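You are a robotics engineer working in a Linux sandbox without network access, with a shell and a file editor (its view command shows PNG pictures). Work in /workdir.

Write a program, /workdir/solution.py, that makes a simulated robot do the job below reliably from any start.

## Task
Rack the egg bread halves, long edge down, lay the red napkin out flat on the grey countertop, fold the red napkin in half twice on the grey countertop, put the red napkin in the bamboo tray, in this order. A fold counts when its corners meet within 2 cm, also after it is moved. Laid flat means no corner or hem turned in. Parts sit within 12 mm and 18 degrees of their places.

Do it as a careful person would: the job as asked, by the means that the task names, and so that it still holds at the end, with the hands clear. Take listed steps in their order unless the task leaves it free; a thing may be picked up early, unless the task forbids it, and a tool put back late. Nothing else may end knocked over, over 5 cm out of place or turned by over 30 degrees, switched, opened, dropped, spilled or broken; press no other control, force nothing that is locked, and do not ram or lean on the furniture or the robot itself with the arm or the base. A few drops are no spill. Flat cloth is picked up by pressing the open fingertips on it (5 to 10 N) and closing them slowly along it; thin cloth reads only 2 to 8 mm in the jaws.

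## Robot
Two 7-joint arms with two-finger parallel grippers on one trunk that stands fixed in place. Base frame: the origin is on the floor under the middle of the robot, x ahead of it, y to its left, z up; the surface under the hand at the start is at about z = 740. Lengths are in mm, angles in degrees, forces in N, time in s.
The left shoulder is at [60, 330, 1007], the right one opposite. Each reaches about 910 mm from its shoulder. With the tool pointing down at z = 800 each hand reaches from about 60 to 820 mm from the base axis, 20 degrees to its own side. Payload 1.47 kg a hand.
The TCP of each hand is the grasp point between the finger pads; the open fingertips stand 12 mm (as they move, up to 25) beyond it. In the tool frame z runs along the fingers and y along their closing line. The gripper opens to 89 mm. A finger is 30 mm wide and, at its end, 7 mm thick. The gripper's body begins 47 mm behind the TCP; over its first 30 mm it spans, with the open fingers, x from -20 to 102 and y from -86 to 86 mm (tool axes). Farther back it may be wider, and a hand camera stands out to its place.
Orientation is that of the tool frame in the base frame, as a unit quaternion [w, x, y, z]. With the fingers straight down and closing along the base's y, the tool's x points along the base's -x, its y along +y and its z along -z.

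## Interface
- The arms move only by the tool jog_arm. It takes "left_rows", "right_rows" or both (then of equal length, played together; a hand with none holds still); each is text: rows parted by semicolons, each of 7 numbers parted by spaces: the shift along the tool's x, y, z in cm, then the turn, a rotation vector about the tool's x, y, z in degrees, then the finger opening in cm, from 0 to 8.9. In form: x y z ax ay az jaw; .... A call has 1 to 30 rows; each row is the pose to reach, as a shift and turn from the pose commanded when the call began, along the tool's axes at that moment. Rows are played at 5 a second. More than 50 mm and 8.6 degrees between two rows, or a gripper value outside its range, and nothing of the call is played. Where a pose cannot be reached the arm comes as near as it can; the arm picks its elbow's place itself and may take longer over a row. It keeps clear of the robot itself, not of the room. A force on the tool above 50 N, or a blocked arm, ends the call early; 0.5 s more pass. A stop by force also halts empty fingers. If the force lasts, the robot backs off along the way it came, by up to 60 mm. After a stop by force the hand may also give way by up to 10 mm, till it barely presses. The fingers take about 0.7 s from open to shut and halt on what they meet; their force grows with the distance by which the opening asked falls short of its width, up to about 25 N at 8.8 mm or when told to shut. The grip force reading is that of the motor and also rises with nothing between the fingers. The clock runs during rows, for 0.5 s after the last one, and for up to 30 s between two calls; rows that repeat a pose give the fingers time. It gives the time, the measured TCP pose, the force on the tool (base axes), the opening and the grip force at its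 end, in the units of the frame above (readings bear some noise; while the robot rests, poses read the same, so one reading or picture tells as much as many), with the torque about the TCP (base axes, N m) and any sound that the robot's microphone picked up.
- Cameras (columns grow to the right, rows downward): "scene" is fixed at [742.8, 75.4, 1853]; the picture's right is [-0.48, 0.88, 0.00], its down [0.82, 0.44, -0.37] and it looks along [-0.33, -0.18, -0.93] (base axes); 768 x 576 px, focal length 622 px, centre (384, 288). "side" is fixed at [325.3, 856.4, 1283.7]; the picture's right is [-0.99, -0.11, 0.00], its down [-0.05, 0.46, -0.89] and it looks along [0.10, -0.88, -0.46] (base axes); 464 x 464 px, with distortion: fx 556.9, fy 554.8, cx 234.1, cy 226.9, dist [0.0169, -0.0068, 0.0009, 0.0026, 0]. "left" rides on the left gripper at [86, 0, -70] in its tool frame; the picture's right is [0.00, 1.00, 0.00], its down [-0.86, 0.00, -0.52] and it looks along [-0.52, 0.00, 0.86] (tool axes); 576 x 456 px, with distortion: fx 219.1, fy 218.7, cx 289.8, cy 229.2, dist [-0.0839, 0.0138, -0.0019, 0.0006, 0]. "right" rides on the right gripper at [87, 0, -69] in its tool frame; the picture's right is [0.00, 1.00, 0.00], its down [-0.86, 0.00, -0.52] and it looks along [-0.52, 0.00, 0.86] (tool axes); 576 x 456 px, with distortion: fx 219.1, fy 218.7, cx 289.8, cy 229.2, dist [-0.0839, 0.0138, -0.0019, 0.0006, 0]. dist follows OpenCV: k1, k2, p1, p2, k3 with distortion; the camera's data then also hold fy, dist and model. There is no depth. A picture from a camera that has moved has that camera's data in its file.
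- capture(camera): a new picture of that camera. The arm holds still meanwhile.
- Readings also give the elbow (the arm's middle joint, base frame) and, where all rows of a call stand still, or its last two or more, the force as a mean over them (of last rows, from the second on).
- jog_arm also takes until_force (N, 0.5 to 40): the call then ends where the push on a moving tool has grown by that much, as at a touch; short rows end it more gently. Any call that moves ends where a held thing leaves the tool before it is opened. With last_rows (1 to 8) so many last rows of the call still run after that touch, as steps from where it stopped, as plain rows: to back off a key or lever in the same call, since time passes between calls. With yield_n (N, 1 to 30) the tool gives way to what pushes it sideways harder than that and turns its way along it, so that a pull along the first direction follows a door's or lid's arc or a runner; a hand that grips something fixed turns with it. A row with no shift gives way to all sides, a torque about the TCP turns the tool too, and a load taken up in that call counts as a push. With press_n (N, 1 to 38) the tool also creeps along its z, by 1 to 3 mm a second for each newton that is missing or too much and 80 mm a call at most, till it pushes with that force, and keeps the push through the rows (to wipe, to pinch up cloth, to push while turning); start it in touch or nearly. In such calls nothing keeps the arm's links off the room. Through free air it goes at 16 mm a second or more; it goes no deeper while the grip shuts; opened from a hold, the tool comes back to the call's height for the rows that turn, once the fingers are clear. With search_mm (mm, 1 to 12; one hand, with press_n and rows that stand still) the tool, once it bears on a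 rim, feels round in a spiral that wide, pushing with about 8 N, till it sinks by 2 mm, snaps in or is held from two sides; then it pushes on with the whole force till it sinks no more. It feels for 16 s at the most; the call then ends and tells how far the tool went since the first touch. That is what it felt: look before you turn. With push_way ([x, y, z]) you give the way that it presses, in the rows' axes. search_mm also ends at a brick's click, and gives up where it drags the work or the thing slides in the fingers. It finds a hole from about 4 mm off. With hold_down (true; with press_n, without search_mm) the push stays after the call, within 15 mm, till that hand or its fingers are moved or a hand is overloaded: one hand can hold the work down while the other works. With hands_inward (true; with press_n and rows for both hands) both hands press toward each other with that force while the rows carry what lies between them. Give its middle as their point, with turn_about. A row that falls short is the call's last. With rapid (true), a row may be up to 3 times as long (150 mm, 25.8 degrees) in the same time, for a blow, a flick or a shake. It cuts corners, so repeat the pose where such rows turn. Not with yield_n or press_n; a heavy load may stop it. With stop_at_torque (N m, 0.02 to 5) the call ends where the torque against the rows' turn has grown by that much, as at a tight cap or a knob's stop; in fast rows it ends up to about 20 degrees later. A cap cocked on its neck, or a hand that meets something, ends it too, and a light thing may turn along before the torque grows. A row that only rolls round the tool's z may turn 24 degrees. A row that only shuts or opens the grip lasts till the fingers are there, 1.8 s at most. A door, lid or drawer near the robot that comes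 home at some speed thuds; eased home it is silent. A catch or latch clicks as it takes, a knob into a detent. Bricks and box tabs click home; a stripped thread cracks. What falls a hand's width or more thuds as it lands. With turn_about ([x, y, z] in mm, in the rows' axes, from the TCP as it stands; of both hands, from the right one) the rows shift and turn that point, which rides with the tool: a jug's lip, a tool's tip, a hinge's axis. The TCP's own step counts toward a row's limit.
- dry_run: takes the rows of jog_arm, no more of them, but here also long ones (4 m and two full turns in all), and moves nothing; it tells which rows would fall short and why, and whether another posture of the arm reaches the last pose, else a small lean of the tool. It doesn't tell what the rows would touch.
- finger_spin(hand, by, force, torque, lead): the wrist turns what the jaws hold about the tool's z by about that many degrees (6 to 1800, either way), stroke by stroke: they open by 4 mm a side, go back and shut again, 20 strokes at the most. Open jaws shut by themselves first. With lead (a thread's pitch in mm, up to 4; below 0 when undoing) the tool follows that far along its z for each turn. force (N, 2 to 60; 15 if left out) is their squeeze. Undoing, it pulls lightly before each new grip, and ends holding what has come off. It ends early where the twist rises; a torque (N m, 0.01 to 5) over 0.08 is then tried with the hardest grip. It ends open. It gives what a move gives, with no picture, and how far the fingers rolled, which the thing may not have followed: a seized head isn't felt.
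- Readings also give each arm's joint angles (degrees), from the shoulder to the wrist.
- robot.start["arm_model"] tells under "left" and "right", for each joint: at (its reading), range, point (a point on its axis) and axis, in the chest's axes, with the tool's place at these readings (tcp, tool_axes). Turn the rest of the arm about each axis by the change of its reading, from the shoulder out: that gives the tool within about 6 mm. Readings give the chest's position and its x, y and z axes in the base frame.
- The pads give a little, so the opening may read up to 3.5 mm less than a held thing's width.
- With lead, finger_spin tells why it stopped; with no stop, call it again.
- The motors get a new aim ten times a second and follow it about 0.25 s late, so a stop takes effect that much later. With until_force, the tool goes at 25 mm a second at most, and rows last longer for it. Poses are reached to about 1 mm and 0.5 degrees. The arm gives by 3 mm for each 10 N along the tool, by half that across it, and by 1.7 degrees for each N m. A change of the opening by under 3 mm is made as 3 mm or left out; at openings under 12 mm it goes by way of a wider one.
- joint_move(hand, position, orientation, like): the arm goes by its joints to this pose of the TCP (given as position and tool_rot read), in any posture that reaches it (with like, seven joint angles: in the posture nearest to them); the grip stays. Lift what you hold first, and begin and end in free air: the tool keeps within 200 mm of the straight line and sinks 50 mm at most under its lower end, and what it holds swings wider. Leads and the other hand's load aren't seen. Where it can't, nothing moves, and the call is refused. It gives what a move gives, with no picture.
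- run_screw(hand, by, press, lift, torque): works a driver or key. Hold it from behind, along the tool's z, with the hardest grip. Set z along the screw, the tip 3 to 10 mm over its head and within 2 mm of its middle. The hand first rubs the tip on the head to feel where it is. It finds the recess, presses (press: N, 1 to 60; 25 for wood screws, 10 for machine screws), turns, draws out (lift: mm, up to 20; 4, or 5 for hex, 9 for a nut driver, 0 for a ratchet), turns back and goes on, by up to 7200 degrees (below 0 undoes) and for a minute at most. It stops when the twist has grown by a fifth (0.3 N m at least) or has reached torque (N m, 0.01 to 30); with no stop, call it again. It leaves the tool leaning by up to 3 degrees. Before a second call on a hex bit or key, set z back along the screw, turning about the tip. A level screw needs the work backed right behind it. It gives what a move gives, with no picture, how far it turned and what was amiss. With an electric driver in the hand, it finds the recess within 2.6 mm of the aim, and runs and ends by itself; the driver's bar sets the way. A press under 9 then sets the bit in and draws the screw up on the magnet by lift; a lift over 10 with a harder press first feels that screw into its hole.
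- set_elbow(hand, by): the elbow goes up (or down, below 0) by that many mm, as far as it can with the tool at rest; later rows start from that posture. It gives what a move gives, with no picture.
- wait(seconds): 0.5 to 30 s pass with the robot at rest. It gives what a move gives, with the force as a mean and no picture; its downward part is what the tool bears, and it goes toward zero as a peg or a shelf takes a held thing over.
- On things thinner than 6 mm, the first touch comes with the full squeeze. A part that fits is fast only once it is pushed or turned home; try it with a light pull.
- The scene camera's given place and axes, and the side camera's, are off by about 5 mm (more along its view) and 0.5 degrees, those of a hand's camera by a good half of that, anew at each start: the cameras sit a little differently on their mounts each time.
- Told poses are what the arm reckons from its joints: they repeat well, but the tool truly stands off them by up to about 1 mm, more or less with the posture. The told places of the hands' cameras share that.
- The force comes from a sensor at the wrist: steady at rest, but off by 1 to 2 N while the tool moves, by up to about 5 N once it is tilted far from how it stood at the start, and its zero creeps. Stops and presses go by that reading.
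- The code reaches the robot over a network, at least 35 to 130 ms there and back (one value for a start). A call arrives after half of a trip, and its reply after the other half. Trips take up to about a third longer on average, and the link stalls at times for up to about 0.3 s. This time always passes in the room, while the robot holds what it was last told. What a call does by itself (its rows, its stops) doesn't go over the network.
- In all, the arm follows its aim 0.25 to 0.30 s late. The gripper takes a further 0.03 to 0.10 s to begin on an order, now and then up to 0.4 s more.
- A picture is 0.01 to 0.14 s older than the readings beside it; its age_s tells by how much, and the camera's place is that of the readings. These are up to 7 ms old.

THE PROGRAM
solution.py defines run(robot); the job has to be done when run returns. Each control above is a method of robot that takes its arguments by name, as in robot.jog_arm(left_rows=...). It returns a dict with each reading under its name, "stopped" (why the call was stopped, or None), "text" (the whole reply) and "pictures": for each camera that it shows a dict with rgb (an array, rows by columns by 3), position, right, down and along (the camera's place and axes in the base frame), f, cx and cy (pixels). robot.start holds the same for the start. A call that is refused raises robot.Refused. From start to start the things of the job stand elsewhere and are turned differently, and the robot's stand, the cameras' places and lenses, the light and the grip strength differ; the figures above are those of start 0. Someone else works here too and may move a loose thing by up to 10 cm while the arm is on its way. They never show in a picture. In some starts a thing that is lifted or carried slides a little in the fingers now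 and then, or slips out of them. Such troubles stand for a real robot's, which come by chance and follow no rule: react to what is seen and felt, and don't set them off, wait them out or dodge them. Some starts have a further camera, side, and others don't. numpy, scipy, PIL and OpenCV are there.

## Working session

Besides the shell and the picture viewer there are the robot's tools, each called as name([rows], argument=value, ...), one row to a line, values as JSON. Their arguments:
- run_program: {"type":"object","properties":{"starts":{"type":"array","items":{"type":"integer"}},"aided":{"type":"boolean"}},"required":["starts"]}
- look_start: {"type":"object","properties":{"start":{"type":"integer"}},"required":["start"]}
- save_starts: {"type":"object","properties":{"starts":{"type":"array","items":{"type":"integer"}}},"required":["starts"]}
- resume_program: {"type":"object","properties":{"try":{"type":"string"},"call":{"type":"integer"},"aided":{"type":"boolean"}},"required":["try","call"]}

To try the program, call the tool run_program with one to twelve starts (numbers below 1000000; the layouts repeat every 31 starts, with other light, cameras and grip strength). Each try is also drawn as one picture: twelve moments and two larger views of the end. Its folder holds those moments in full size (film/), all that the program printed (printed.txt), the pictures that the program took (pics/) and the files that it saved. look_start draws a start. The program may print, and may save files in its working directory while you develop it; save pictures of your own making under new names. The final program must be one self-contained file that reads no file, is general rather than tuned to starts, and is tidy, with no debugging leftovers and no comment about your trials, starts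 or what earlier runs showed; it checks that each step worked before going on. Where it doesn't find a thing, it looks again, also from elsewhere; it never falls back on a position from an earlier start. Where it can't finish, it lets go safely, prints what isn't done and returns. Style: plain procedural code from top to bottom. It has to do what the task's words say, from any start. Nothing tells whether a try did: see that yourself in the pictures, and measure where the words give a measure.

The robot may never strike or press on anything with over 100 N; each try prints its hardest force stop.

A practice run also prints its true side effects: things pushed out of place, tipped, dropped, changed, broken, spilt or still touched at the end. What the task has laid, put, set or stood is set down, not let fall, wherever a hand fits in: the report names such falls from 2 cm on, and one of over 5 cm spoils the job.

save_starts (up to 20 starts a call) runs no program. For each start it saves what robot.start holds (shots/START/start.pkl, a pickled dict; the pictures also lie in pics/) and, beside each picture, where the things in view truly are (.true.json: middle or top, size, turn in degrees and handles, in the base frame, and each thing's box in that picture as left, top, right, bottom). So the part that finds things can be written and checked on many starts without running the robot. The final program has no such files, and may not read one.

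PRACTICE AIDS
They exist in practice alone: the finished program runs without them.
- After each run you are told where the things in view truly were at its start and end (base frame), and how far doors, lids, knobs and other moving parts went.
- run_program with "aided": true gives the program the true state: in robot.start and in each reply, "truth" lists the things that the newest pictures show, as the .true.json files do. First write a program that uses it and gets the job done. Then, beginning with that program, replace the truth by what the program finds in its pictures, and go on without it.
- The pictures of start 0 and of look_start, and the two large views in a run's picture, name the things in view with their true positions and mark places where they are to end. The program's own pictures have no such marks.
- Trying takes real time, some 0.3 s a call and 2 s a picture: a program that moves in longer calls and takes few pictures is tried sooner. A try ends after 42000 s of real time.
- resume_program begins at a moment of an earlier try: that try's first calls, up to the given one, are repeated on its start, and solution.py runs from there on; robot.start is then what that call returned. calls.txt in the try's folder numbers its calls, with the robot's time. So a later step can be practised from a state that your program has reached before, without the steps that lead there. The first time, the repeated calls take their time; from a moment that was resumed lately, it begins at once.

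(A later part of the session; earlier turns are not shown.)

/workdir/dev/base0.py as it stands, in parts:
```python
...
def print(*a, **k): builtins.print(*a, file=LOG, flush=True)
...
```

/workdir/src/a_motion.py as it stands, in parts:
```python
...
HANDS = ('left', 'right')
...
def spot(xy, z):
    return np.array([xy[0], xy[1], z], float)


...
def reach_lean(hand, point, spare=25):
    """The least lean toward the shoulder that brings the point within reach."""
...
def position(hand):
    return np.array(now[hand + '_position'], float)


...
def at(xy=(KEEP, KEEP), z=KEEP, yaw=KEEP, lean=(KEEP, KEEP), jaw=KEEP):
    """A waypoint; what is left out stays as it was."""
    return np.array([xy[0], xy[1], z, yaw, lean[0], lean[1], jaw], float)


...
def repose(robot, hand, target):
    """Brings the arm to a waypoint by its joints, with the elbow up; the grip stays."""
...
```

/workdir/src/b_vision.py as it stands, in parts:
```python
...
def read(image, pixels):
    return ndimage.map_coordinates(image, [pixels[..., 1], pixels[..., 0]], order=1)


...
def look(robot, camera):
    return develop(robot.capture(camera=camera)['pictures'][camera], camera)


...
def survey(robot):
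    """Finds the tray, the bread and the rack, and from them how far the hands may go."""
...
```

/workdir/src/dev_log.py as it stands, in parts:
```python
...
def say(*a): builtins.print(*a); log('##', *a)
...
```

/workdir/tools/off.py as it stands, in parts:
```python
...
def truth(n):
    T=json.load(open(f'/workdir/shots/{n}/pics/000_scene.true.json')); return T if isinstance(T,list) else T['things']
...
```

```bash
cd /workdir; cat dev/lib1.py dev/lib2.py dev/e16.py; cat dev/b2.py; cat tools/off.py tools/b.sh
```

```text
def cap(robot, c): return robot.capture(camera=c)['pictures'][c]
def pinch(robot, spots, width, press=7, floor=TABLE, over=25, to=0):
    z = floor + tip_length(width)
    move(robot, {h: [at(p, z + over, a, (0, 0), width)] for h, (p, a) in spots.items()})
    move(robot, {h: [at(p, z + 4, a, (0, 0))] for h, (p, a) in spots.items()}, step=30)
    dwell(robot, spots, 3, press_n=press)
    ws = np.linspace(width, to, int((width - to) / 5) + 1)[1:]
    rows = [[0, 0, tip_length(width) - tip_length(v), 0, 0, 1.0 * (k % 2), v] for k, v in enumerate(ws)]
    play(robot, {h: rows for h in spots}, press_n=press)
    if to: return
    a = [(opening(h), now[h + '_grasp_force']) for h in spots]
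    play(robot, {h: [[0, 0, -z, 0, 0, 0, 0] for z in (1.5, 3, 4, 4, 4)] for h in spots}); squeeze(robot, spots)
    return [(*b, opening(h), now[h + '_grasp_force']) for b, h in zip(a, spots)]
def squeeze(robot, hands):
    weak = [h for h in hands if now[h + '_grasp_force'] < 12]
    if weak: play(robot, {h: [[0, 0, 0, 0, 0, 0, v] for v in (3.3, 0, 0)] for h in weak})
def stretch(robot, most):
    d = (position('left') - position('right'))[:2]; gap = length(d); d /= gap
    move(robot, {'left': at(position('left')[:2] + d * (most - gap))}, step=3, until_force=2.5)
    dwell(robot, HANDS, 2)
    pull = (force('right') - force('left'))[:2] @ d / 2
    gap = length((position('left') - position('right'))[:2])
    return gap - max(0, pull - 1) * 1.0, pull

def reach(h, xy, z, yaw=KEEP, lean=(0, 0), jaw=KEEP):
    lean = np.array(lean, float); toward = -unit(outward(h, xy))
    for t in range(0, 50, 2):
        if slack(h, [*xy, z], lean + toward * t) >= 12: break
    return at(xy, z, yaw, lean + toward * t, jaw)
def flat0(robot):
    repose(robot, 'right', [560, -200, 900], 0); repose(robot, 'left', [480, 120, 900], 40)
    dep, w = 20, 40
    A = np.array([501, 114]) + (dep + 2) * np.array([.79, -.61]) + 13 * np.array([-.5, -.87])
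    B = np.array([588, -142]) + dep * np.array([.21, .98]) + 13 * np.array([-.97, .26])
    a = pinch(robot, {'left': (A, 52), 'right': (B, -13)}, w, over=50)
    for h, p, y in (('left', A, 52), ('right', B, -13)):
        if opening(h) < 1: say('retry'); pinch(robot, {h: (p, y)}, w)
    yc = 105
    move(robot, {'left': at((400, yc + 115), 1100, 0), 'right': at((400, yc - 125), 1100, 0)}, step=35)
    g, pull = stretch(robot, 320)
    pts = [(240, 1100), (300, 1060), (380, 1035), (655, 778), (680, 768)]
    move(robot, {h: [at((pts[0][0], yc + s * g / 2), pts[0][1])] for h, s in zip(HANDS, (1, -1))}, step=30, hold=1)
    move(robot, {h: [at((x, yc + s * g / 2), z) for x, z in pts[1:]] for h, s in zip(HANDS, (1, -1))}, step=30)
    move(robot, {h: [at((680, yc + s * (g / 2 + 18 * t / 4)), jaw=45 * t / 4) for t in (1, 2, 3, 4)] + [at(z=830)] for h, s in zip(HANDS, (1, -1))})
    move(robot, {'left': at((540, yc + 150), 850, 90, jaw=40), 'right': at((540, yc - 150), 850, -90, jaw=40)})
    cap(robot, 'left'); cap(robot, 'right')
    if TRUTH['red napkin']['lies_open'] < 0.88: raise Trouble('not flat')
def lay2(robot, end, phi, d, gap, yaws, run=260, top=945):
    """two hands, line direction phi (right to left), laid down along d so that the crease ends at end"""
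    u = unit(phi); sg = {'left': 1, 'right': -1}
    W = lambda h, s, z, t: reach(h, end + d * s + u * sg[h] * gap / 2, z, yaws[h], d * t)
    move(robot, {h: W(h, -run, top, 0) for h in HANDS}, step=25, turn=5, hold=1)
    cap(robot, 'side')
    move(robot, {h: [W(h, s, z, t) for s, z, t in [(-run + 45, top - 40, 0), (-run + 110, top - 60, 5), (-25, 776, 25), (0, 772, 25)]] for h in HANDS}, step=22)
    cap(robot, 'side')
    move(robot, {h: [at(z=774, jaw=18)] for h in HANDS}, hold=2)
    move(robot, {h: [W(h, 30, 820, 25)] for h in HANDS}, step=20)
def fold1(robot, phi=90, expose=0):
    C = ncorners()[:, :2]
    v = unit(heading(C[1] - C[0]) - 90); A = C[1] + v * 164.5 + [expose / 2, -15]; B = C[0] + v * 163.5 + [expose / 2, 15]
    A[1] = (C[1, 1] + C[2, 1]) / 2 - 14; B[1] = (C[0, 1] + C[3, 1]) / 2 + 12
    pinch(robot, {'left': (A, 90), 'right': (B, -90)}, 40)
    move(robot, {h: at(z=900) for h in HANDS}, step=25)
    end = np.array([400, 100.]) if phi == 90 else np.array([420, 30.])
    lay2(robot, end, phi, unit(phi + 90), length(A - B), {'left': phi, 'right': phi - 180})
def follow(robot, h, pts, end, d, side=(0, 0), **kw):
    return move(robot, {h: [reach(h, end + d * s, z, lean=d * t + side) for s, z, t in pts]}, step=22, **kw)
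def follow(robot, h, pts, end, d, side=(0, 0), **kw):
    return move(robot, {h: [reach(h, end + d * s, z, lean=d * t + side) for s, z, t in pts]}, step=22, **kw)
def pinchl(robot, spots, press=7, over=25):
    """spots: hand -> (xy, yaw, width, lean)"""
    Z = {h: TABLE + tip_length(w) * math.cos(math.radians(length(l))) + 12 * math.sin(math.radians(length(l))) for h, (p, a, w, l) in spots.items()}
    move(robot, {h: [at(p, Z[h] + over, a, l, w)] for h, (p, a, w, l) in spots.items()})
    move(robot, {h: [at(p, Z[h] + 4, a, l)] for h, (p, a, w, l) in spots.items()}, step=30)
    dwell(robot, spots, 3, press_n=press)
    n = int(max(s[2] for s in spots.values()) / 5)
    play(robot, {h: [[0, 0, tip_length(s[2]) - tip_length(v), 0, 0, 1.0 * (k % 2), v] for k, v in enumerate(np.linspace(s[2], 0, n + 1)[1:])] for h, s in spots.items()}, press_n=press)
    play(robot, {h: [[0, 0, -z, 0, 0, 0, 0] for z in (1.5, 3, 4, 4, 4)] for h in spots}); squeeze(robot, spots)
    return [opening(h) for h in spots]
def lay2x(robot, end, d, gap, run=260, top=945, apart=8):
    """left hand near, right hand far; laid down along d (+-y)"""
    u = np.array([1., 0]); sg = {'left': -1, 'right': 1}; yaws = {'left': -180, 'right': 0}
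    W = lambda h, s, z, t: at(end + d * s + u * sg[h] * gap / 2, z, KEEP, d * t + u * sg[h] * apart)
    move(robot, {h: W(h, -run, top, 0) for h in HANDS}, step=22, turn=5, hold=1)
    cap(robot, 'side'); cap(robot, 'right'); info = nap()
    move(robot, {h: [W(h, s, z, t) for s, z, t in [(-run + 45, top - 40, 0), (-run + 110, top - 60, 5), (-25, 780, 22), (0, 775, 22)]] for h in HANDS}, step=22)
    cap(robot, 'side')
    move(robot, {h: [at(z=777, jaw=22)] for h in HANDS}, hold=2)
    move(robot, {h: [W(h, 30, 825, 22)] for h in HANDS}, step=20)
    return info

def clamp(robot, h, p, yaw, w, hover, lean=(0, 0), over=60):
    c = math.cos(math.radians(length(lean))); z = TABLE + hover + 15 * math.sin(math.radians(length(lean)))
    move(robot, {h: [at(p, z + over + 20, yaw, lean, w)]})
    move(robot, {h: [at(p, z + tip_length(w) * c)]}, step=25, hold=1)
    cap(robot, h)
    play(robot, {h: [[0, 0, tip_length(w) - tip_length(v), 0, 0, 1.0 * (k % 2), v] for k, v in enumerate(list(np.linspace(w, 0, int(w / 5))[1:]) + [0, 0, 0])]})
    squeeze(robot, [h])
    return [opening(h), now[h + '_grasp_force']]
def pinchr(robot, spots, **kw):
    a = pinchl(robot, spots, **kw)
    for h in spots:
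        if opening(h) < 1: a += pinchl(robot, {h: spots[h]}, **kw)
    return a

def edge(robot, spots, press=6):
    """spots: hand -> (edge point, inward unit, yaw, inside, outside, lean)"""
    go = {}
    for h, (p, u, a, din, dout, l) in spots.items():
        w = din + dout; go[h] = (p + u * (din - w / 2), a, w, TABLE + 3 + tip_length(w) + 12 * math.sin(math.radians(length(l))), l)
    move(robot, {h: [at(p, z + 30, a, l, w)] for h, (p, a, w, z, l) in go.items()})
    move(robot, {h: [at(p, z + 4)] for h, (p, a, w, z, l) in go.items()}, step=30)
    dwell(robot, spots, 3, press_n=press)
    rows = {}
    for h, (p, u, a, din, dout, l) in spots.items():
        w = din + dout; sg = np.sign(axes_of(h)[:2, 1] @ u)
        rows[h] = [[0, sg * (w - max(v, 5)) / 2, tip_length(w) - tip_length(v), 0, 0, 0, v] for v in np.linspace(w, 0, 11)[1:]]
    play(robot, rows, press_n=press)
    a = [opening(h) for h in spots]
    play(robot, {h: [[0, 0, -z, 0, 0, 0, 0] for z in (1.5, 3, 4, 4, 4)] for h in spots}); squeeze(robot, spots)
    return a + [opening(h) for h in spots]
def lay1(robot, R, end, d, top=930):
    move(robot, {R: [at(z=860), reach(R, end - 260 * d, top, lean=(0, 0))]}, step=22, hold=2)
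    cap(robot, 'side'); cap(robot, R); info = nap()
    follow(robot, R, [(-215, top - 40, 0), (-130, top - 62, 0), (-25, 785, 22), (0, 777, 22)], end, d)
    cap(robot, 'side')
    dwell(robot, [R], 2, jaw=26)
    move(robot, {R: reach(R, end + 45 * d, 820, lean=here(R)[4:6])}, step=15)
    return info
def main(robot):
    k = START // 31 % 12; R = 'right'; L = 'left'
    flat0(robot); info = ''; a = None
    fold1(robot, 90, 0)
    move(robot, {L: at((420, 300), 900, lean=(0, 0)), R: at((470, 100), 900, 0, (0, 0), 84)})
    cap(robot, R); C = ncorners(); xb = C[:, 0].mean(); x0 = xb - 164
    phi = heading(C[1] + C[2] - C[0] - C[3]) - 90; u = unit(phi); M = C[:, :2].mean(0) - u * 164; y0 = M[1]
    say('fold1', nap())
    Z = np.zeros(2); d = np.array([0, -1. if k % 2 else 1.])
    repose(robot, L, [x0 - 20, y0 + 60, 900], -150)
    wm, zm, lean, drag = [(50, 800, 15, 35), (44, 790, 15, 35), (50, 795, 20, 25)][k // 2 % 3]
    two = k >= 6; s = 120 if two else 88
    move(robot, {R: at((xb + 30, y0), 850, 0, (8, 0)), L: at((x0, y0), 850, -180, (0, 0))})
    a = pinchr(robot, {L: (M + u * 17, phi - 180, wm, Z)})
    move(robot, {L: at(position(L)[:2] - u * drag, zm, lean=-u * lean), R: at((x0 + 150, y0), 850)}, step=10, hold=1)
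    cap(robot, 'side'); cap(robot, R); C = ncorners()[:, :2]; info = nap()
    G = position(L)[:2]; phi = heading(C.mean(0) - G); u = unit(phi)
    a += clamp(robot, R, G + u * (s - 12), phi, 44, 6, u * (4 if two else 10), over=50)
    cap(robot, R); cap(robot, 'side'); info += nap()
    end = np.array([x0 + 50, -50 if d[1] < 0 else 190])
    if two:
        gap = length(position(L) - position(R)); drop = math.degrees(math.asin((position(L)[2] - position(R)[2]) / gap))
        ln = {L: -lean - drop * .6, R: 4 - drop * .6}; sg = {L: -1, R: 1}; dz = {L: gap * math.sin(math.radians(drop * .4)), R: 0}; gap *= math.cos(math.radians(drop * .4))
        yw = {L: -180, R: 0}; X = np.array([1., 0]); mid = (position(L) + position(R))[:2] / 2
        move(robot, {h: at(mid + u * sg[h] * gap / 2, 860 + dz[h], lean=u * ln[h]) for h in HANDS}, step=20)
        W = lambda h, s, z, t: at(end + d * s + X * sg[h] * gap / 2, z + dz[h] * (z - 770) / 160, yw[h], d * t + X * ln[h])
        move(robot, {h: W(h, -260, 930, 0) for h in HANDS}, step=22, turn=5, hold=1)
        cap(robot, 'side'); cap(robot, R); info += nap()
        move(robot, {h: [W(h, s, z, t) for s, z, t in [(-215, 890, 0), (-130, 868, 0), (-25, 785, 20), (0, 778, 20)]] for h in HANDS}, step=22)
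        cap(robot, 'side'); dwell(robot, HANDS, 2, jaw=26)
        move(robot, {h: W(h, 45, 825, 20) for h in HANDS}, step=15)
        move(robot, {L: at((300, 300), 950, -90, (0, 0))}); repose(robot, L, [130, 560, 950], 40)
    else:
        dwell(robot, [L], 2, jaw=26)
        move(robot, {L: [at(position(L)[:2] - [45, 0], zm + 35), at((330, 100), 900, lean=(0, 0))]}, step=25)
        repose(robot, L, [130, 560, 950], 40)
        move(robot, {R: at(z=800, yaw=0, lean=(0, 0))}, step=15)
        info += lay1(robot, R, end, d)
    cap(robot, 'side'); c = np.array(TRUTH['red napkin']['centre'][:2])
    move(robot, {R: reach(R, c + [10, 0], 900, 0, (0, 0), 84)})
    cap(robot, R)
    say('FOLD2', k, a, info, 'spread', spread(), nap())
    if spread() > 40: return
    Q = np.array(TRUTH['red napkin']['corners'])[:, :2]; K = ncorners()[:, :2].mean(0)
    M = max(Q, key=lambda q: length(q - K)); E = max(Q, key=lambda q: q @ d + q[0]); al = unit(heading(E - M)); nr = unit(heading(al) - 90 * d[1]); go = d
    din = (12, 15, 18)[k % 3]
    a = edge(robot, {R: ((M + E) / 2, nr, heading(al), din, 14, Z)})
    cap(robot, R); info = nap(); P = position(R)[:2]
    move(robot, {R: [at(P + go * 10, 812), at(P + go * 60, 812)]}, step=15); cap(robot, 'side'); info += nap()
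    move(robot, {R: [at(P + go * 85, 774)]}, step=15)
    dwell(robot, [R], 2, jaw=26)
    move(robot, {R: [at(P + go * 100, 820)]}, step=15)
    c = np.array(TRUTH['red napkin']['centre'][:2]) + go * 30
    move(robot, {R: reach(R, c + [10, 0], 900, 0, (0, 0), 84)}); cap(robot, R)
    say('MOVED', din, a, 'spread', spread(), nap(), TRUTH['red napkin']['top_z'])

def true_slot(slot):
    r = TRUTH['toast rack']; yaw = room['rack'][1] + wrap(r['yaw'] - room['rack'][1], 180)
    seat = spot(np.array(r['centre'][:2]) + unit(yaw + 90) * SLOTS[slot], 771)
    t = min(TRUTH['breads'], key=lambda t: length(np.array(t['centre']) - seat))
    return *((np.array(t['centre']) - seat) @ level(yaw)).round().astype(int).tolist(), t['tilt']
def main(robot):
    survey(robot)
    say(rack_breads(robot))
import sys,glob,json,os,pickle; sys.path.insert(0,'/workdir/tools')
import vis
for f in sorted(glob.glob('/workdir/src/[a-c]_*.py'))+sorted(glob.glob('/workdir/src/[e-y]_*.py')): exec(compile(open(f).read(),f,'exec'))
def truth(n):
    T=json.load(open(f'/workdir/shots/{n}/pics/000_scene.true.json')); return T if isinstance(T,list) else T['things']
def begin(n):
    s=pickle.load(open(f'/workdir/shots/{n}/start.pkl','rb')); now.clear(); note(s); greys.clear(); mounts.clear()
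    return {c:develop(p,c) for c,p in s['pictures'].items()}
def caps(run,cam=None,who=None):
    """yields (record, developed picture getter) for the captures of a run"""
    R=[]; fh=open(f'/workdir/runs/{run}/caps.pkl','rb')
    while True:
        try: R.append(pickle.load(fh))
        except EOFError: break
    fs=[f for f in sorted(glob.glob(f'/workdir/runs/{run}/pics/*.png')) if '/000_' not in f][-len(R):]
    for r,f in zip(R,fs): r['file']=f; r['run']=run
    return [r for r in R if (cam is None or r['camera']==cam) and (who is None or who in r['who'])]
def dev(r):
    now.update(r['now']); greys.clear(); greys.update(r['greys']); mounts.clear(); mounts.update(r['mounts']); room.update(r['room'])
    return develop(vis.load(r['file']),r['camera'])
def show(m): return np.ascontiguousarray(np.swapaxes(m,0,1)[::-1,::-1])
def save(ims,cols,name='a'): cv2.imwrite(f'/workdir/view/{name}.png',vis.grid(ims,cols))
#!/bin/bash
cd /workdir; cat src/[a-c]_*.py $(ls src/[e-y]_*.py 2>/dev/null) src/dev_log.py "$@" > solution.py; python3 -m py_compile solution.py && wc -l solution.py
```

```bash
cd /workdir; cat runs/026_start29/printed.txt | head -40; grep -n "pick_bread\|draw_nearer" runs/026_start29/log.txt | sed -n 25,75p | cut -c1-200
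```

```text
  seen 2 true 0 1 0 90
  seen 0 true -2 1 0 90
  seen -2 true -4 1 0 90
  no pick
  no pick
  no pick
  no pick
  no pick
  no pick
  no pick
  no pick
  no pick
  no pick
  no pick
  no pick
  no pick
1
96:93 496s t=152.2 draw_nearer jog  |r [747,-122,826] y17 l-55,-17 F[-0.4,0.1,-0.2] j39.6/0.0 q7=-1
97:94 506s t=156.3 pick_bread jog  |r [701,-132,841] y-32 l-0,-0 F[-0.4,0.0,-0.1] j64.8/0.2 q7=43
98:95 507s t=None pick_bread cap camera=right nap [[563,2,740],[502,58,752],[596,180,741],[695,-21,741]] 0.31
99:96 514s t=158.9 pick_bread joi hand=right |r [765,-34,889] y-30 l-43,22 F[-0.3,0.2,0.0] j64.8/0.0 q7=86
100:97 518s t=160.9 pick_bread jog  |r [778,-40,822] y-30 l-43,22 F[-0.4,0.2,-0.3] j64.8/0.0 q7=90
101:98 520s t=None pick_bread cap camera=right nap [[563,2,740],[502,58,752],[596,180,741],[695,-21,741]] 0.31
102:99 525s t=163.1 pick_bread jog  |r [795,-106,831] y-31 l-46,-14 F[-0.3,0.7,-0.1] j64.8/0.0 q7=76
103:100 526s t=None pick_bread cap camera=right nap [[563,2,740],[502,58,752],[596,180,741],[695,-21,741]] 0.31
104:101 534s t=166.4 draw_nearer jog  |r [904,-77,797] y16 l-56,-17 F[0.0,-0.2,0.0] j39.6/0.1 q7=12
105:102 538s t=167.8 draw_nearer jog until_force=5 |r [903,-77,786] y17 l-56,-17 F[-0.3,0.0,0.0] j39.6/0.0 q7=3
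106:103 547s t=171.4 draw_nearer jog  |r [739,-126,786] y16 l-56,-17 F[-0.1,-0.1,-0.2] j39.6/0.0 q7=0
107:104 550s t=172.6 draw_nearer jog  |r [747,-123,826] y16 l-56,-17 F[-0.2,0.1,-0.4] j39.6/0.1 q7=0
108:105 559s t=176.2 pick_bread jog  |r [702,-133,841] y-31 l-0,0 F[-0.4,0.0,0.2] j63.6/0.1 q7=43
109:106 561s t=None pick_bread cap camera=right nap [[563,2,740],[502,58,752],[596,180,741],[695,-21,741]] 0.31
119:115 603s t=192.6 pick_bread joi hand=right |r [805,-114,890] y9 l-35,-6 F[-0.3,-0.1,0.1] j88.0/0.0 q7=-11
120:116 606s t=193.8 pick_bread jog  |r [817,-112,830] y9 l-36,-6 F[0.0,0.2,-0.3] j64.4/0.0 q7=-13
121:117 607s t=None pick_bread cap camera=right nap [[563,2,740],[502,58,752],[596,180,741],[695,-21,741]] 0.31
122:118 613s t=196.2 pick_bread jog  |r [797,-104,833] y-31 l-44,-13 F[-0.4,0.1,-0.2] j64.4/0.1 q7=-2
123:119 614s t=None pick_bread cap camera=right nap [[563,2,740],[502,58,752],[596,180,741],[695,-21,741]] 0.31
124:120 621s t=199.1 draw_nearer jog  |r [904,-76,798] y17 l-56,-17 F[0.2,0.3,0.3] j39.6/0.0 q7=-16
125:121 625s t=200.5 draw_nearer jog until_force=5 |r [903,-77,786] y17 l-56,-17 F[-0.1,0.1,-0.3] j39.6/0.1 q7=-4
126:122 634s t=204.1 draw_nearer jog  |r [740,-126,787] y17 l-56,-17 F[-0.4,0.1,-0.2] j39.6/0.1 q7=-1
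127:123 637s t=205.3 draw_nearer jog  |r [748,-124,826] y17 l-56,-17 F[0.1,-0.3,-0.1] j39.6/0.0 q7=-1
128:124 648s t=209.4 pick_bread jog  |r [701,-133,841] y-31 l0,0 F[-0.1,0.0,0.1] j64.8/0.0 q7=43
129:125 649s t=None pick_bread cap camera=right nap [[563,2,740],[502,58,752],[596,180,741],[695,-21,741]] 0.31
130:126 654s t=211.2 pick_bread joi hand=right |r [767,-35,890] y-31 l-41,21 F[0.3,0.6,0.2] j64.8/0.1 q7=84
131:127 657s t=212.4 pick_bread jog  |r [779,-42,822] y-31 l-42,20 F[0.0,0.4,0.0] j64.8/0.2 q7=88
132:128 658s t=None pick_bread cap camera=right nap [[563,2,740],[502,58,752],[596,180,741],[695,-21,741]] 0.31
133:129 663s t=214.5 pick_bread jog  |r [797,-105,834] y-31 l-44,-13 F[0.2,0.1,-0.1] j64.8/0.0 q7=69
134:130 664s t=None pick_bread cap camera=right nap [[563,2,740],[502,58,752],[596,180,741],[695,-21,741]] 0.31
135:131 673s t=217.9 draw_nearer jog  |r [905,-77,797] y17 l-55,-17 F[-0.3,0.0,-0.1] j39.6/0.0 q7=9
136:132 676s t=219.1 draw_nearer jog until_force=5 |r [903,-76,789] y17 l-55,-17 F[-0.4,0.0,0.0] j39.6/0.1 q7=-0
137:133 685s t=222.7 draw_nearer jog  |r [740,-126,789] y17 l-56,-17 F[0.0,-0.1,-0.1] j39.6/0.2 q7=0
138:134 689s t=223.9 draw_nearer jog  |r [748,-124,826] y17 l-55,-17 F[-0.3,-0.3,0.0] j39.6/0.0 q7=0
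146:141 712s t=233.5 pick_bread joi hand=right |r [776,-93,890] y-29 l-55,-18 F[-0.2,-0.1,-0.2] j10.0/0.1 q7=43
147:142 715s t=234.7 pick_bread jog  |r [792,-89,821] y-29 l-55,-18 F[0.0,-0.1,0.1] j64.4/0.1 q7=43
148:143 716s t=None pick_bread cap camera=right nap [[563,2,740],[502,58,752],[596,180,741],[695,-21,741]] 0.31
149:144 719s t=236.2 pick_bread jog  |r [794,-104,831] y-32 l-46,-14 F[-0.3,0.0,0.0] j64.4/0.0 q7=44
150:145 721s t=None pick_bread cap camera=right nap [[563,2,740],[502,58,752],[596,180,741],[695,-21,741]] 0.31
151:146 729s t=239.3 draw_nearer jog  |r [904,-76,796] y17 l-55,-16 F[-0.3,0.0,-0.3] j39.6/0.0 q7=1
152:147 731s t=240.3 draw_nearer jog until_force=5 |r [903,-76,794] y17 l-55,-17 F[-0.2,0.0,0.3] j39.6/0.1 q7=2
153:148 740s t=243.9 draw_nearer jog  |r [740,-125,794] y17 l-56,-17 F[-0.2,0.1,-0.2] j39.6/0.0 q7=-2
154:149 744s t=245.1 draw_nearer jog  |r [748,-123,825] y17 l-55,-16 F[-0.2,0.1,-0.1] j39.6/0.2 q7=-2
155:150 754s t=249.2 pick_bread jog  |r [701,-132,842] y-31 l0,-0 F[-0.2,0.4,-0.2] j64.8/0.0 q7=42
156:151 755s t=None pick_bread cap camera=right nap [[563,2,740],[502,58,752],[596,180,741],[695,-21,741]] 0.31
157:152 759s t=251.0 pick_bread joi hand=right |r [767,-36,890] y-30 l-41,20 F[-0.4,-0.1,-0.3] j64.8/0.0 q7=83
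158:153 762s t=252.2 pick_bread jog  |r [779,-42,822] y-30 l-41,20 F[0.0,0.0,-0.1] j64.8/0.0 q7=86
159:154 764s t=None pick_bread cap camera=right nap [[563,2,740],[502,58,752],[596,180,741],[695,-21,741]] 0.31
160:155 768s t=254.3 pick_bread jog  |r [794,-105,831] y-31 l-46,-14 F[-0.3,0.2,0.1] j64.8/0.0 q7=74
161:156 769s t=None pick_bread cap camera=right nap [[563,2,740],[502,58,752],[596,180,741],[695,-21,741]] 0.31
162:157 777s t=257.9 draw_nearer jog  |r [904,-75,797] y17 l-55,-17 F[-0.2,0.1,0.1] j39.6/0.1 q7=7
```

```bash
cd /workdir; cat > /tmp/t.py <<'E'
exec(open('/workdir/tools/off.py').read())
for n in range(31):
    T={t['name']:t for t in truth(n)}
    N=T.get('red napkin'); r=T.get('toast rack'); t=T.get('bamboo tray')
    f=lambda t:(np.round(t['centre'][:2]).astype(int).tolist() if t else None)
    print(n,'nap',f(N),N['lies_open'],'rack',f(r),'tray',f(t), [k for k in T if k not in('red napkin','toast rack','bamboo tray') and 'bread' not in k])
print(N)
E
python3 /tmp/t.py; cat tools/vis.py | head -40
```

```text
0 nap [486, -54] 0.37 rack [685, -398] tray [336, -463] ['grey countertop', 'napkin tray']
1 nap [562, 29] 0.32 rack [621, -436] tray [400, -410] ['grey countertop', 'napkin tray']
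2 nap [571, -47] 0.36 rack [723, -414] tray [496, -434] ['grey countertop', 'napkin tray']
3 nap [534, -13] 0.3 rack [643, -430] tray [420, -406] ['grey countertop', 'napkin tray']
4 nap [524, 42] 0.33 rack [690, -427] tray [438, -414] ['grey countertop', 'napkin tray']
5 nap [478, -71] 0.32 rack [616, -468] tray [369, -458] ['grey countertop', 'napkin tray']
6 nap [477, 77] 0.38 rack [694, -312] tray [329, -362] ['grey countertop', 'napkin tray']
7 nap [531, -44] 0.33 rack [823, -426] tray [458, -453] ['grey countertop', 'napkin tray']
8 nap [557, 8] 0.3 rack [612, -381] tray [397, -398] ['grey countertop', 'napkin tray']
9 nap [540, -10] 0.34 rack [775, -483] tray [433, -420] ['grey countertop', 'napkin tray']
10 nap [585, -252] 0.36 rack [804, -589] tray [450, -660] ['grey countertop', 'napkin tray']
11 nap [613, -35] 0.34 rack [762, -439] tray [460, -450] ['grey countertop', 'napkin tray']
12 nap [485, 8] 0.35 rack [734, -372] tray [400, -410] ['grey countertop', 'napkin tray']
13 nap [507, -27] 0.36 rack [694, -342] tray [366, -444] ['grey countertop', 'napkin tray']
14 nap [622, -168] 0.24 rack [720, -510] tray [466, -557] ['grey countertop', 'napkin tray']
15 nap [455, 64] 0.35 rack [563, -347] tray [350, -360] ['grey countertop', 'napkin tray']
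16 nap [443, 1] 0.24 rack [684, -419] tray [340, -452] ['grey countertop', 'napkin tray']
17 nap [514, 26] 0.31 rack [612, -385] tray [400, -410] ['grey countertop', 'napkin tray']
18 nap [551, -5] 0.34 rack [774, -316] tray [404, -402] ['grey countertop', 'napkin tray']
19 nap [489, -30] 0.34 rack [599, -431] tray [353, -460] ['grey countertop', 'napkin tray']
20 nap [584, 16] 0.24 rack [785, -358] tray [500, -410] ['grey countertop', 'napkin tray']
21 nap [438, 35] 0.33 rack [621, -379] tray [352, -400] ['grey countertop', 'napkin tray']
22 nap [482, 64] 0.34 rack [589, -378] tray [337, -406] ['grey countertop', 'napkin tray']
23 nap [534, 72] 0.27 rack [661, -321] tray [424, -347] ['grey countertop', 'napkin tray']
24 nap [584, -50] 0.37 rack [726, -446] tray [451, -418] ['grey countertop', 'napkin tray']
25 nap [470, -406] 0.34 rack [585, -844] tray [328, -866] ['grey countertop', 'napkin tray']
26 nap [541, 57] 0.3 rack [719, -312] tray [494, -348] ['grey countertop', 'napkin tray']
27 nap [619, -68] 0.31 rack [844, -498] tray [516, -516] ['grey countertop', 'napkin tray']
28 nap [535, -55] 0.36 rack [693, -360] tray [363, -463] ['grey countertop', 'napkin tray']
29 nap [600, 34] 0.31 rack [740, -370] tray [501, -405] ['grey countertop', 'napkin tray']
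30 nap [567, 18] 0.37 rack [656, -513] tray [438, -467] ['grey countertop', 'napkin tray']
{'name': 'red napkin', 'centre': [567.0, 18.0, 755.0], 'corners': [[479.0, -56.0, 755.0], [692.0, -24.0, 741.0], [664.0, 118.0, 751.0], [531.0, 172.0, 755.0]], 'top_z': 794.0, 'own_corners': [[544.0, -32.0, 741.0], [471.0, 5.0, 743.0], [544.0, 157.0, 741.0], [692.0, -24.0, 741.0]], 'lies_open': 0.37, 'box': [366, 282, 451, 381]}
import cv2, json, numpy as np, glob, os, sys
def load(png):
    d=json.load(open(png[:-4]+'.json'))
    for k in ('position','right','down','along'): d[k]=np.array(d[k],float)
    d['rgb']=cv2.imread(png)[:,:,::-1].copy()
    return d
def project(p,P):
    P=np.asarray(P,float)-p['position']
    z=P@p['along']; zz=np.maximum(z,1e-3); x=P@p['right']/zz; y=P@p['down']/zz
    r2=x*x+y*y
    if p.get('dist') is not None:
        k1,k2,p1,p2,k3=p['dist']; g=1+k1*r2+k2*r2*r2+k3*r2**3
        x,y=x*g+2*p1*x*y+p2*(r2+2*x*x), y*g+p1*(r2+2*y*y)+2*p2*x*y
    u=p['cx']+p['f']*x; v=p['cy']+p.get('fy',p['f'])*y
    bad=(z<1)|(r2>4)
    return np.stack([np.where(bad,-1e4,u),np.where(bad,-1e4,v)],-1)
def top(p,c,half=250,z=741,s=2):
    """image: up=+x, left=+y"""
    g=np.arange(-half,half,1/s)
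    X,Y=np.meshgrid(c[0]-g,c[1]-g,indexing='ij')
    uv=project(p,np.stack([X,Y,np.full_like(X,z)],-1)).astype(np.float32)
    return cv2.remap(p['rgb'],uv[...,0],uv[...,1],cv2.INTER_CUBIC)
def topgrid(p,c,half=250,z=741,s=2,pts=()):
    im=top(p,c,half,z,s)[:,:,::-1].copy()
    for v in range(-1500,1500,50):
        r=int((half+c[0]-v)*s); q=int((half+c[1]-v)*s)
        if 0<r<im.shape[0]: cv2.line(im,(0,r),(8,r),(255,255,0),1); cv2.putText(im,str(v),(10,r+4),0,0.4,(255,255,0),1)
        if 0<q<im.shape[1]: cv2.line(im,(q,im.shape[0]-8),(q,im.shape[0]),(255,255,0),1); cv2.putText(im,str(v),(q-14,im.shape[0]-10),0,0.4,(255,255,0),1)
    for k,P in enumerate(pts):
        a=(int((half+c[1]-P[1])*s),int((half+c[0]-P[0])*s)); cv2.circle(im,a,4,(0,255,0),1); cv2.putText(im,str(k),(a[0]+5,a[1]-5),0,0.5,(0,255,0),1)
    return im
def grid(ims,cols):
    h=max(i.shape[0] for i in ims);w=max(i.shape[1] for i in ims)
    M=np.zeros(((len(ims)+cols-1)//cols*h,cols*w,3),np.uint8)
    for k,i in enumerate(ims): M[k//cols*h:k//cols*h+i.shape[0],k%cols*w:k%cols*w+i.shape[1]]=i
    return M
```

```bash
cd /workdir; cat > dev/d1.py <<'E'
def main(robot):
    survey(robot)
    c = np.array(TRUTH['red napkin']['centre'][:2])
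    for h, s in (('right', -1), ('left', 1)):
        p = spot(c + (0, 80 * s), 930)
        repose(robot, h, at(p, 930, 90 * s, reach_lean(h, p)))
    for h in HANDS: look(robot, h)
    say([np.round(position(h)).tolist() for h in HANDS])
E
tools/b.sh dev/d1.py
```

```text
920 solution.py
```

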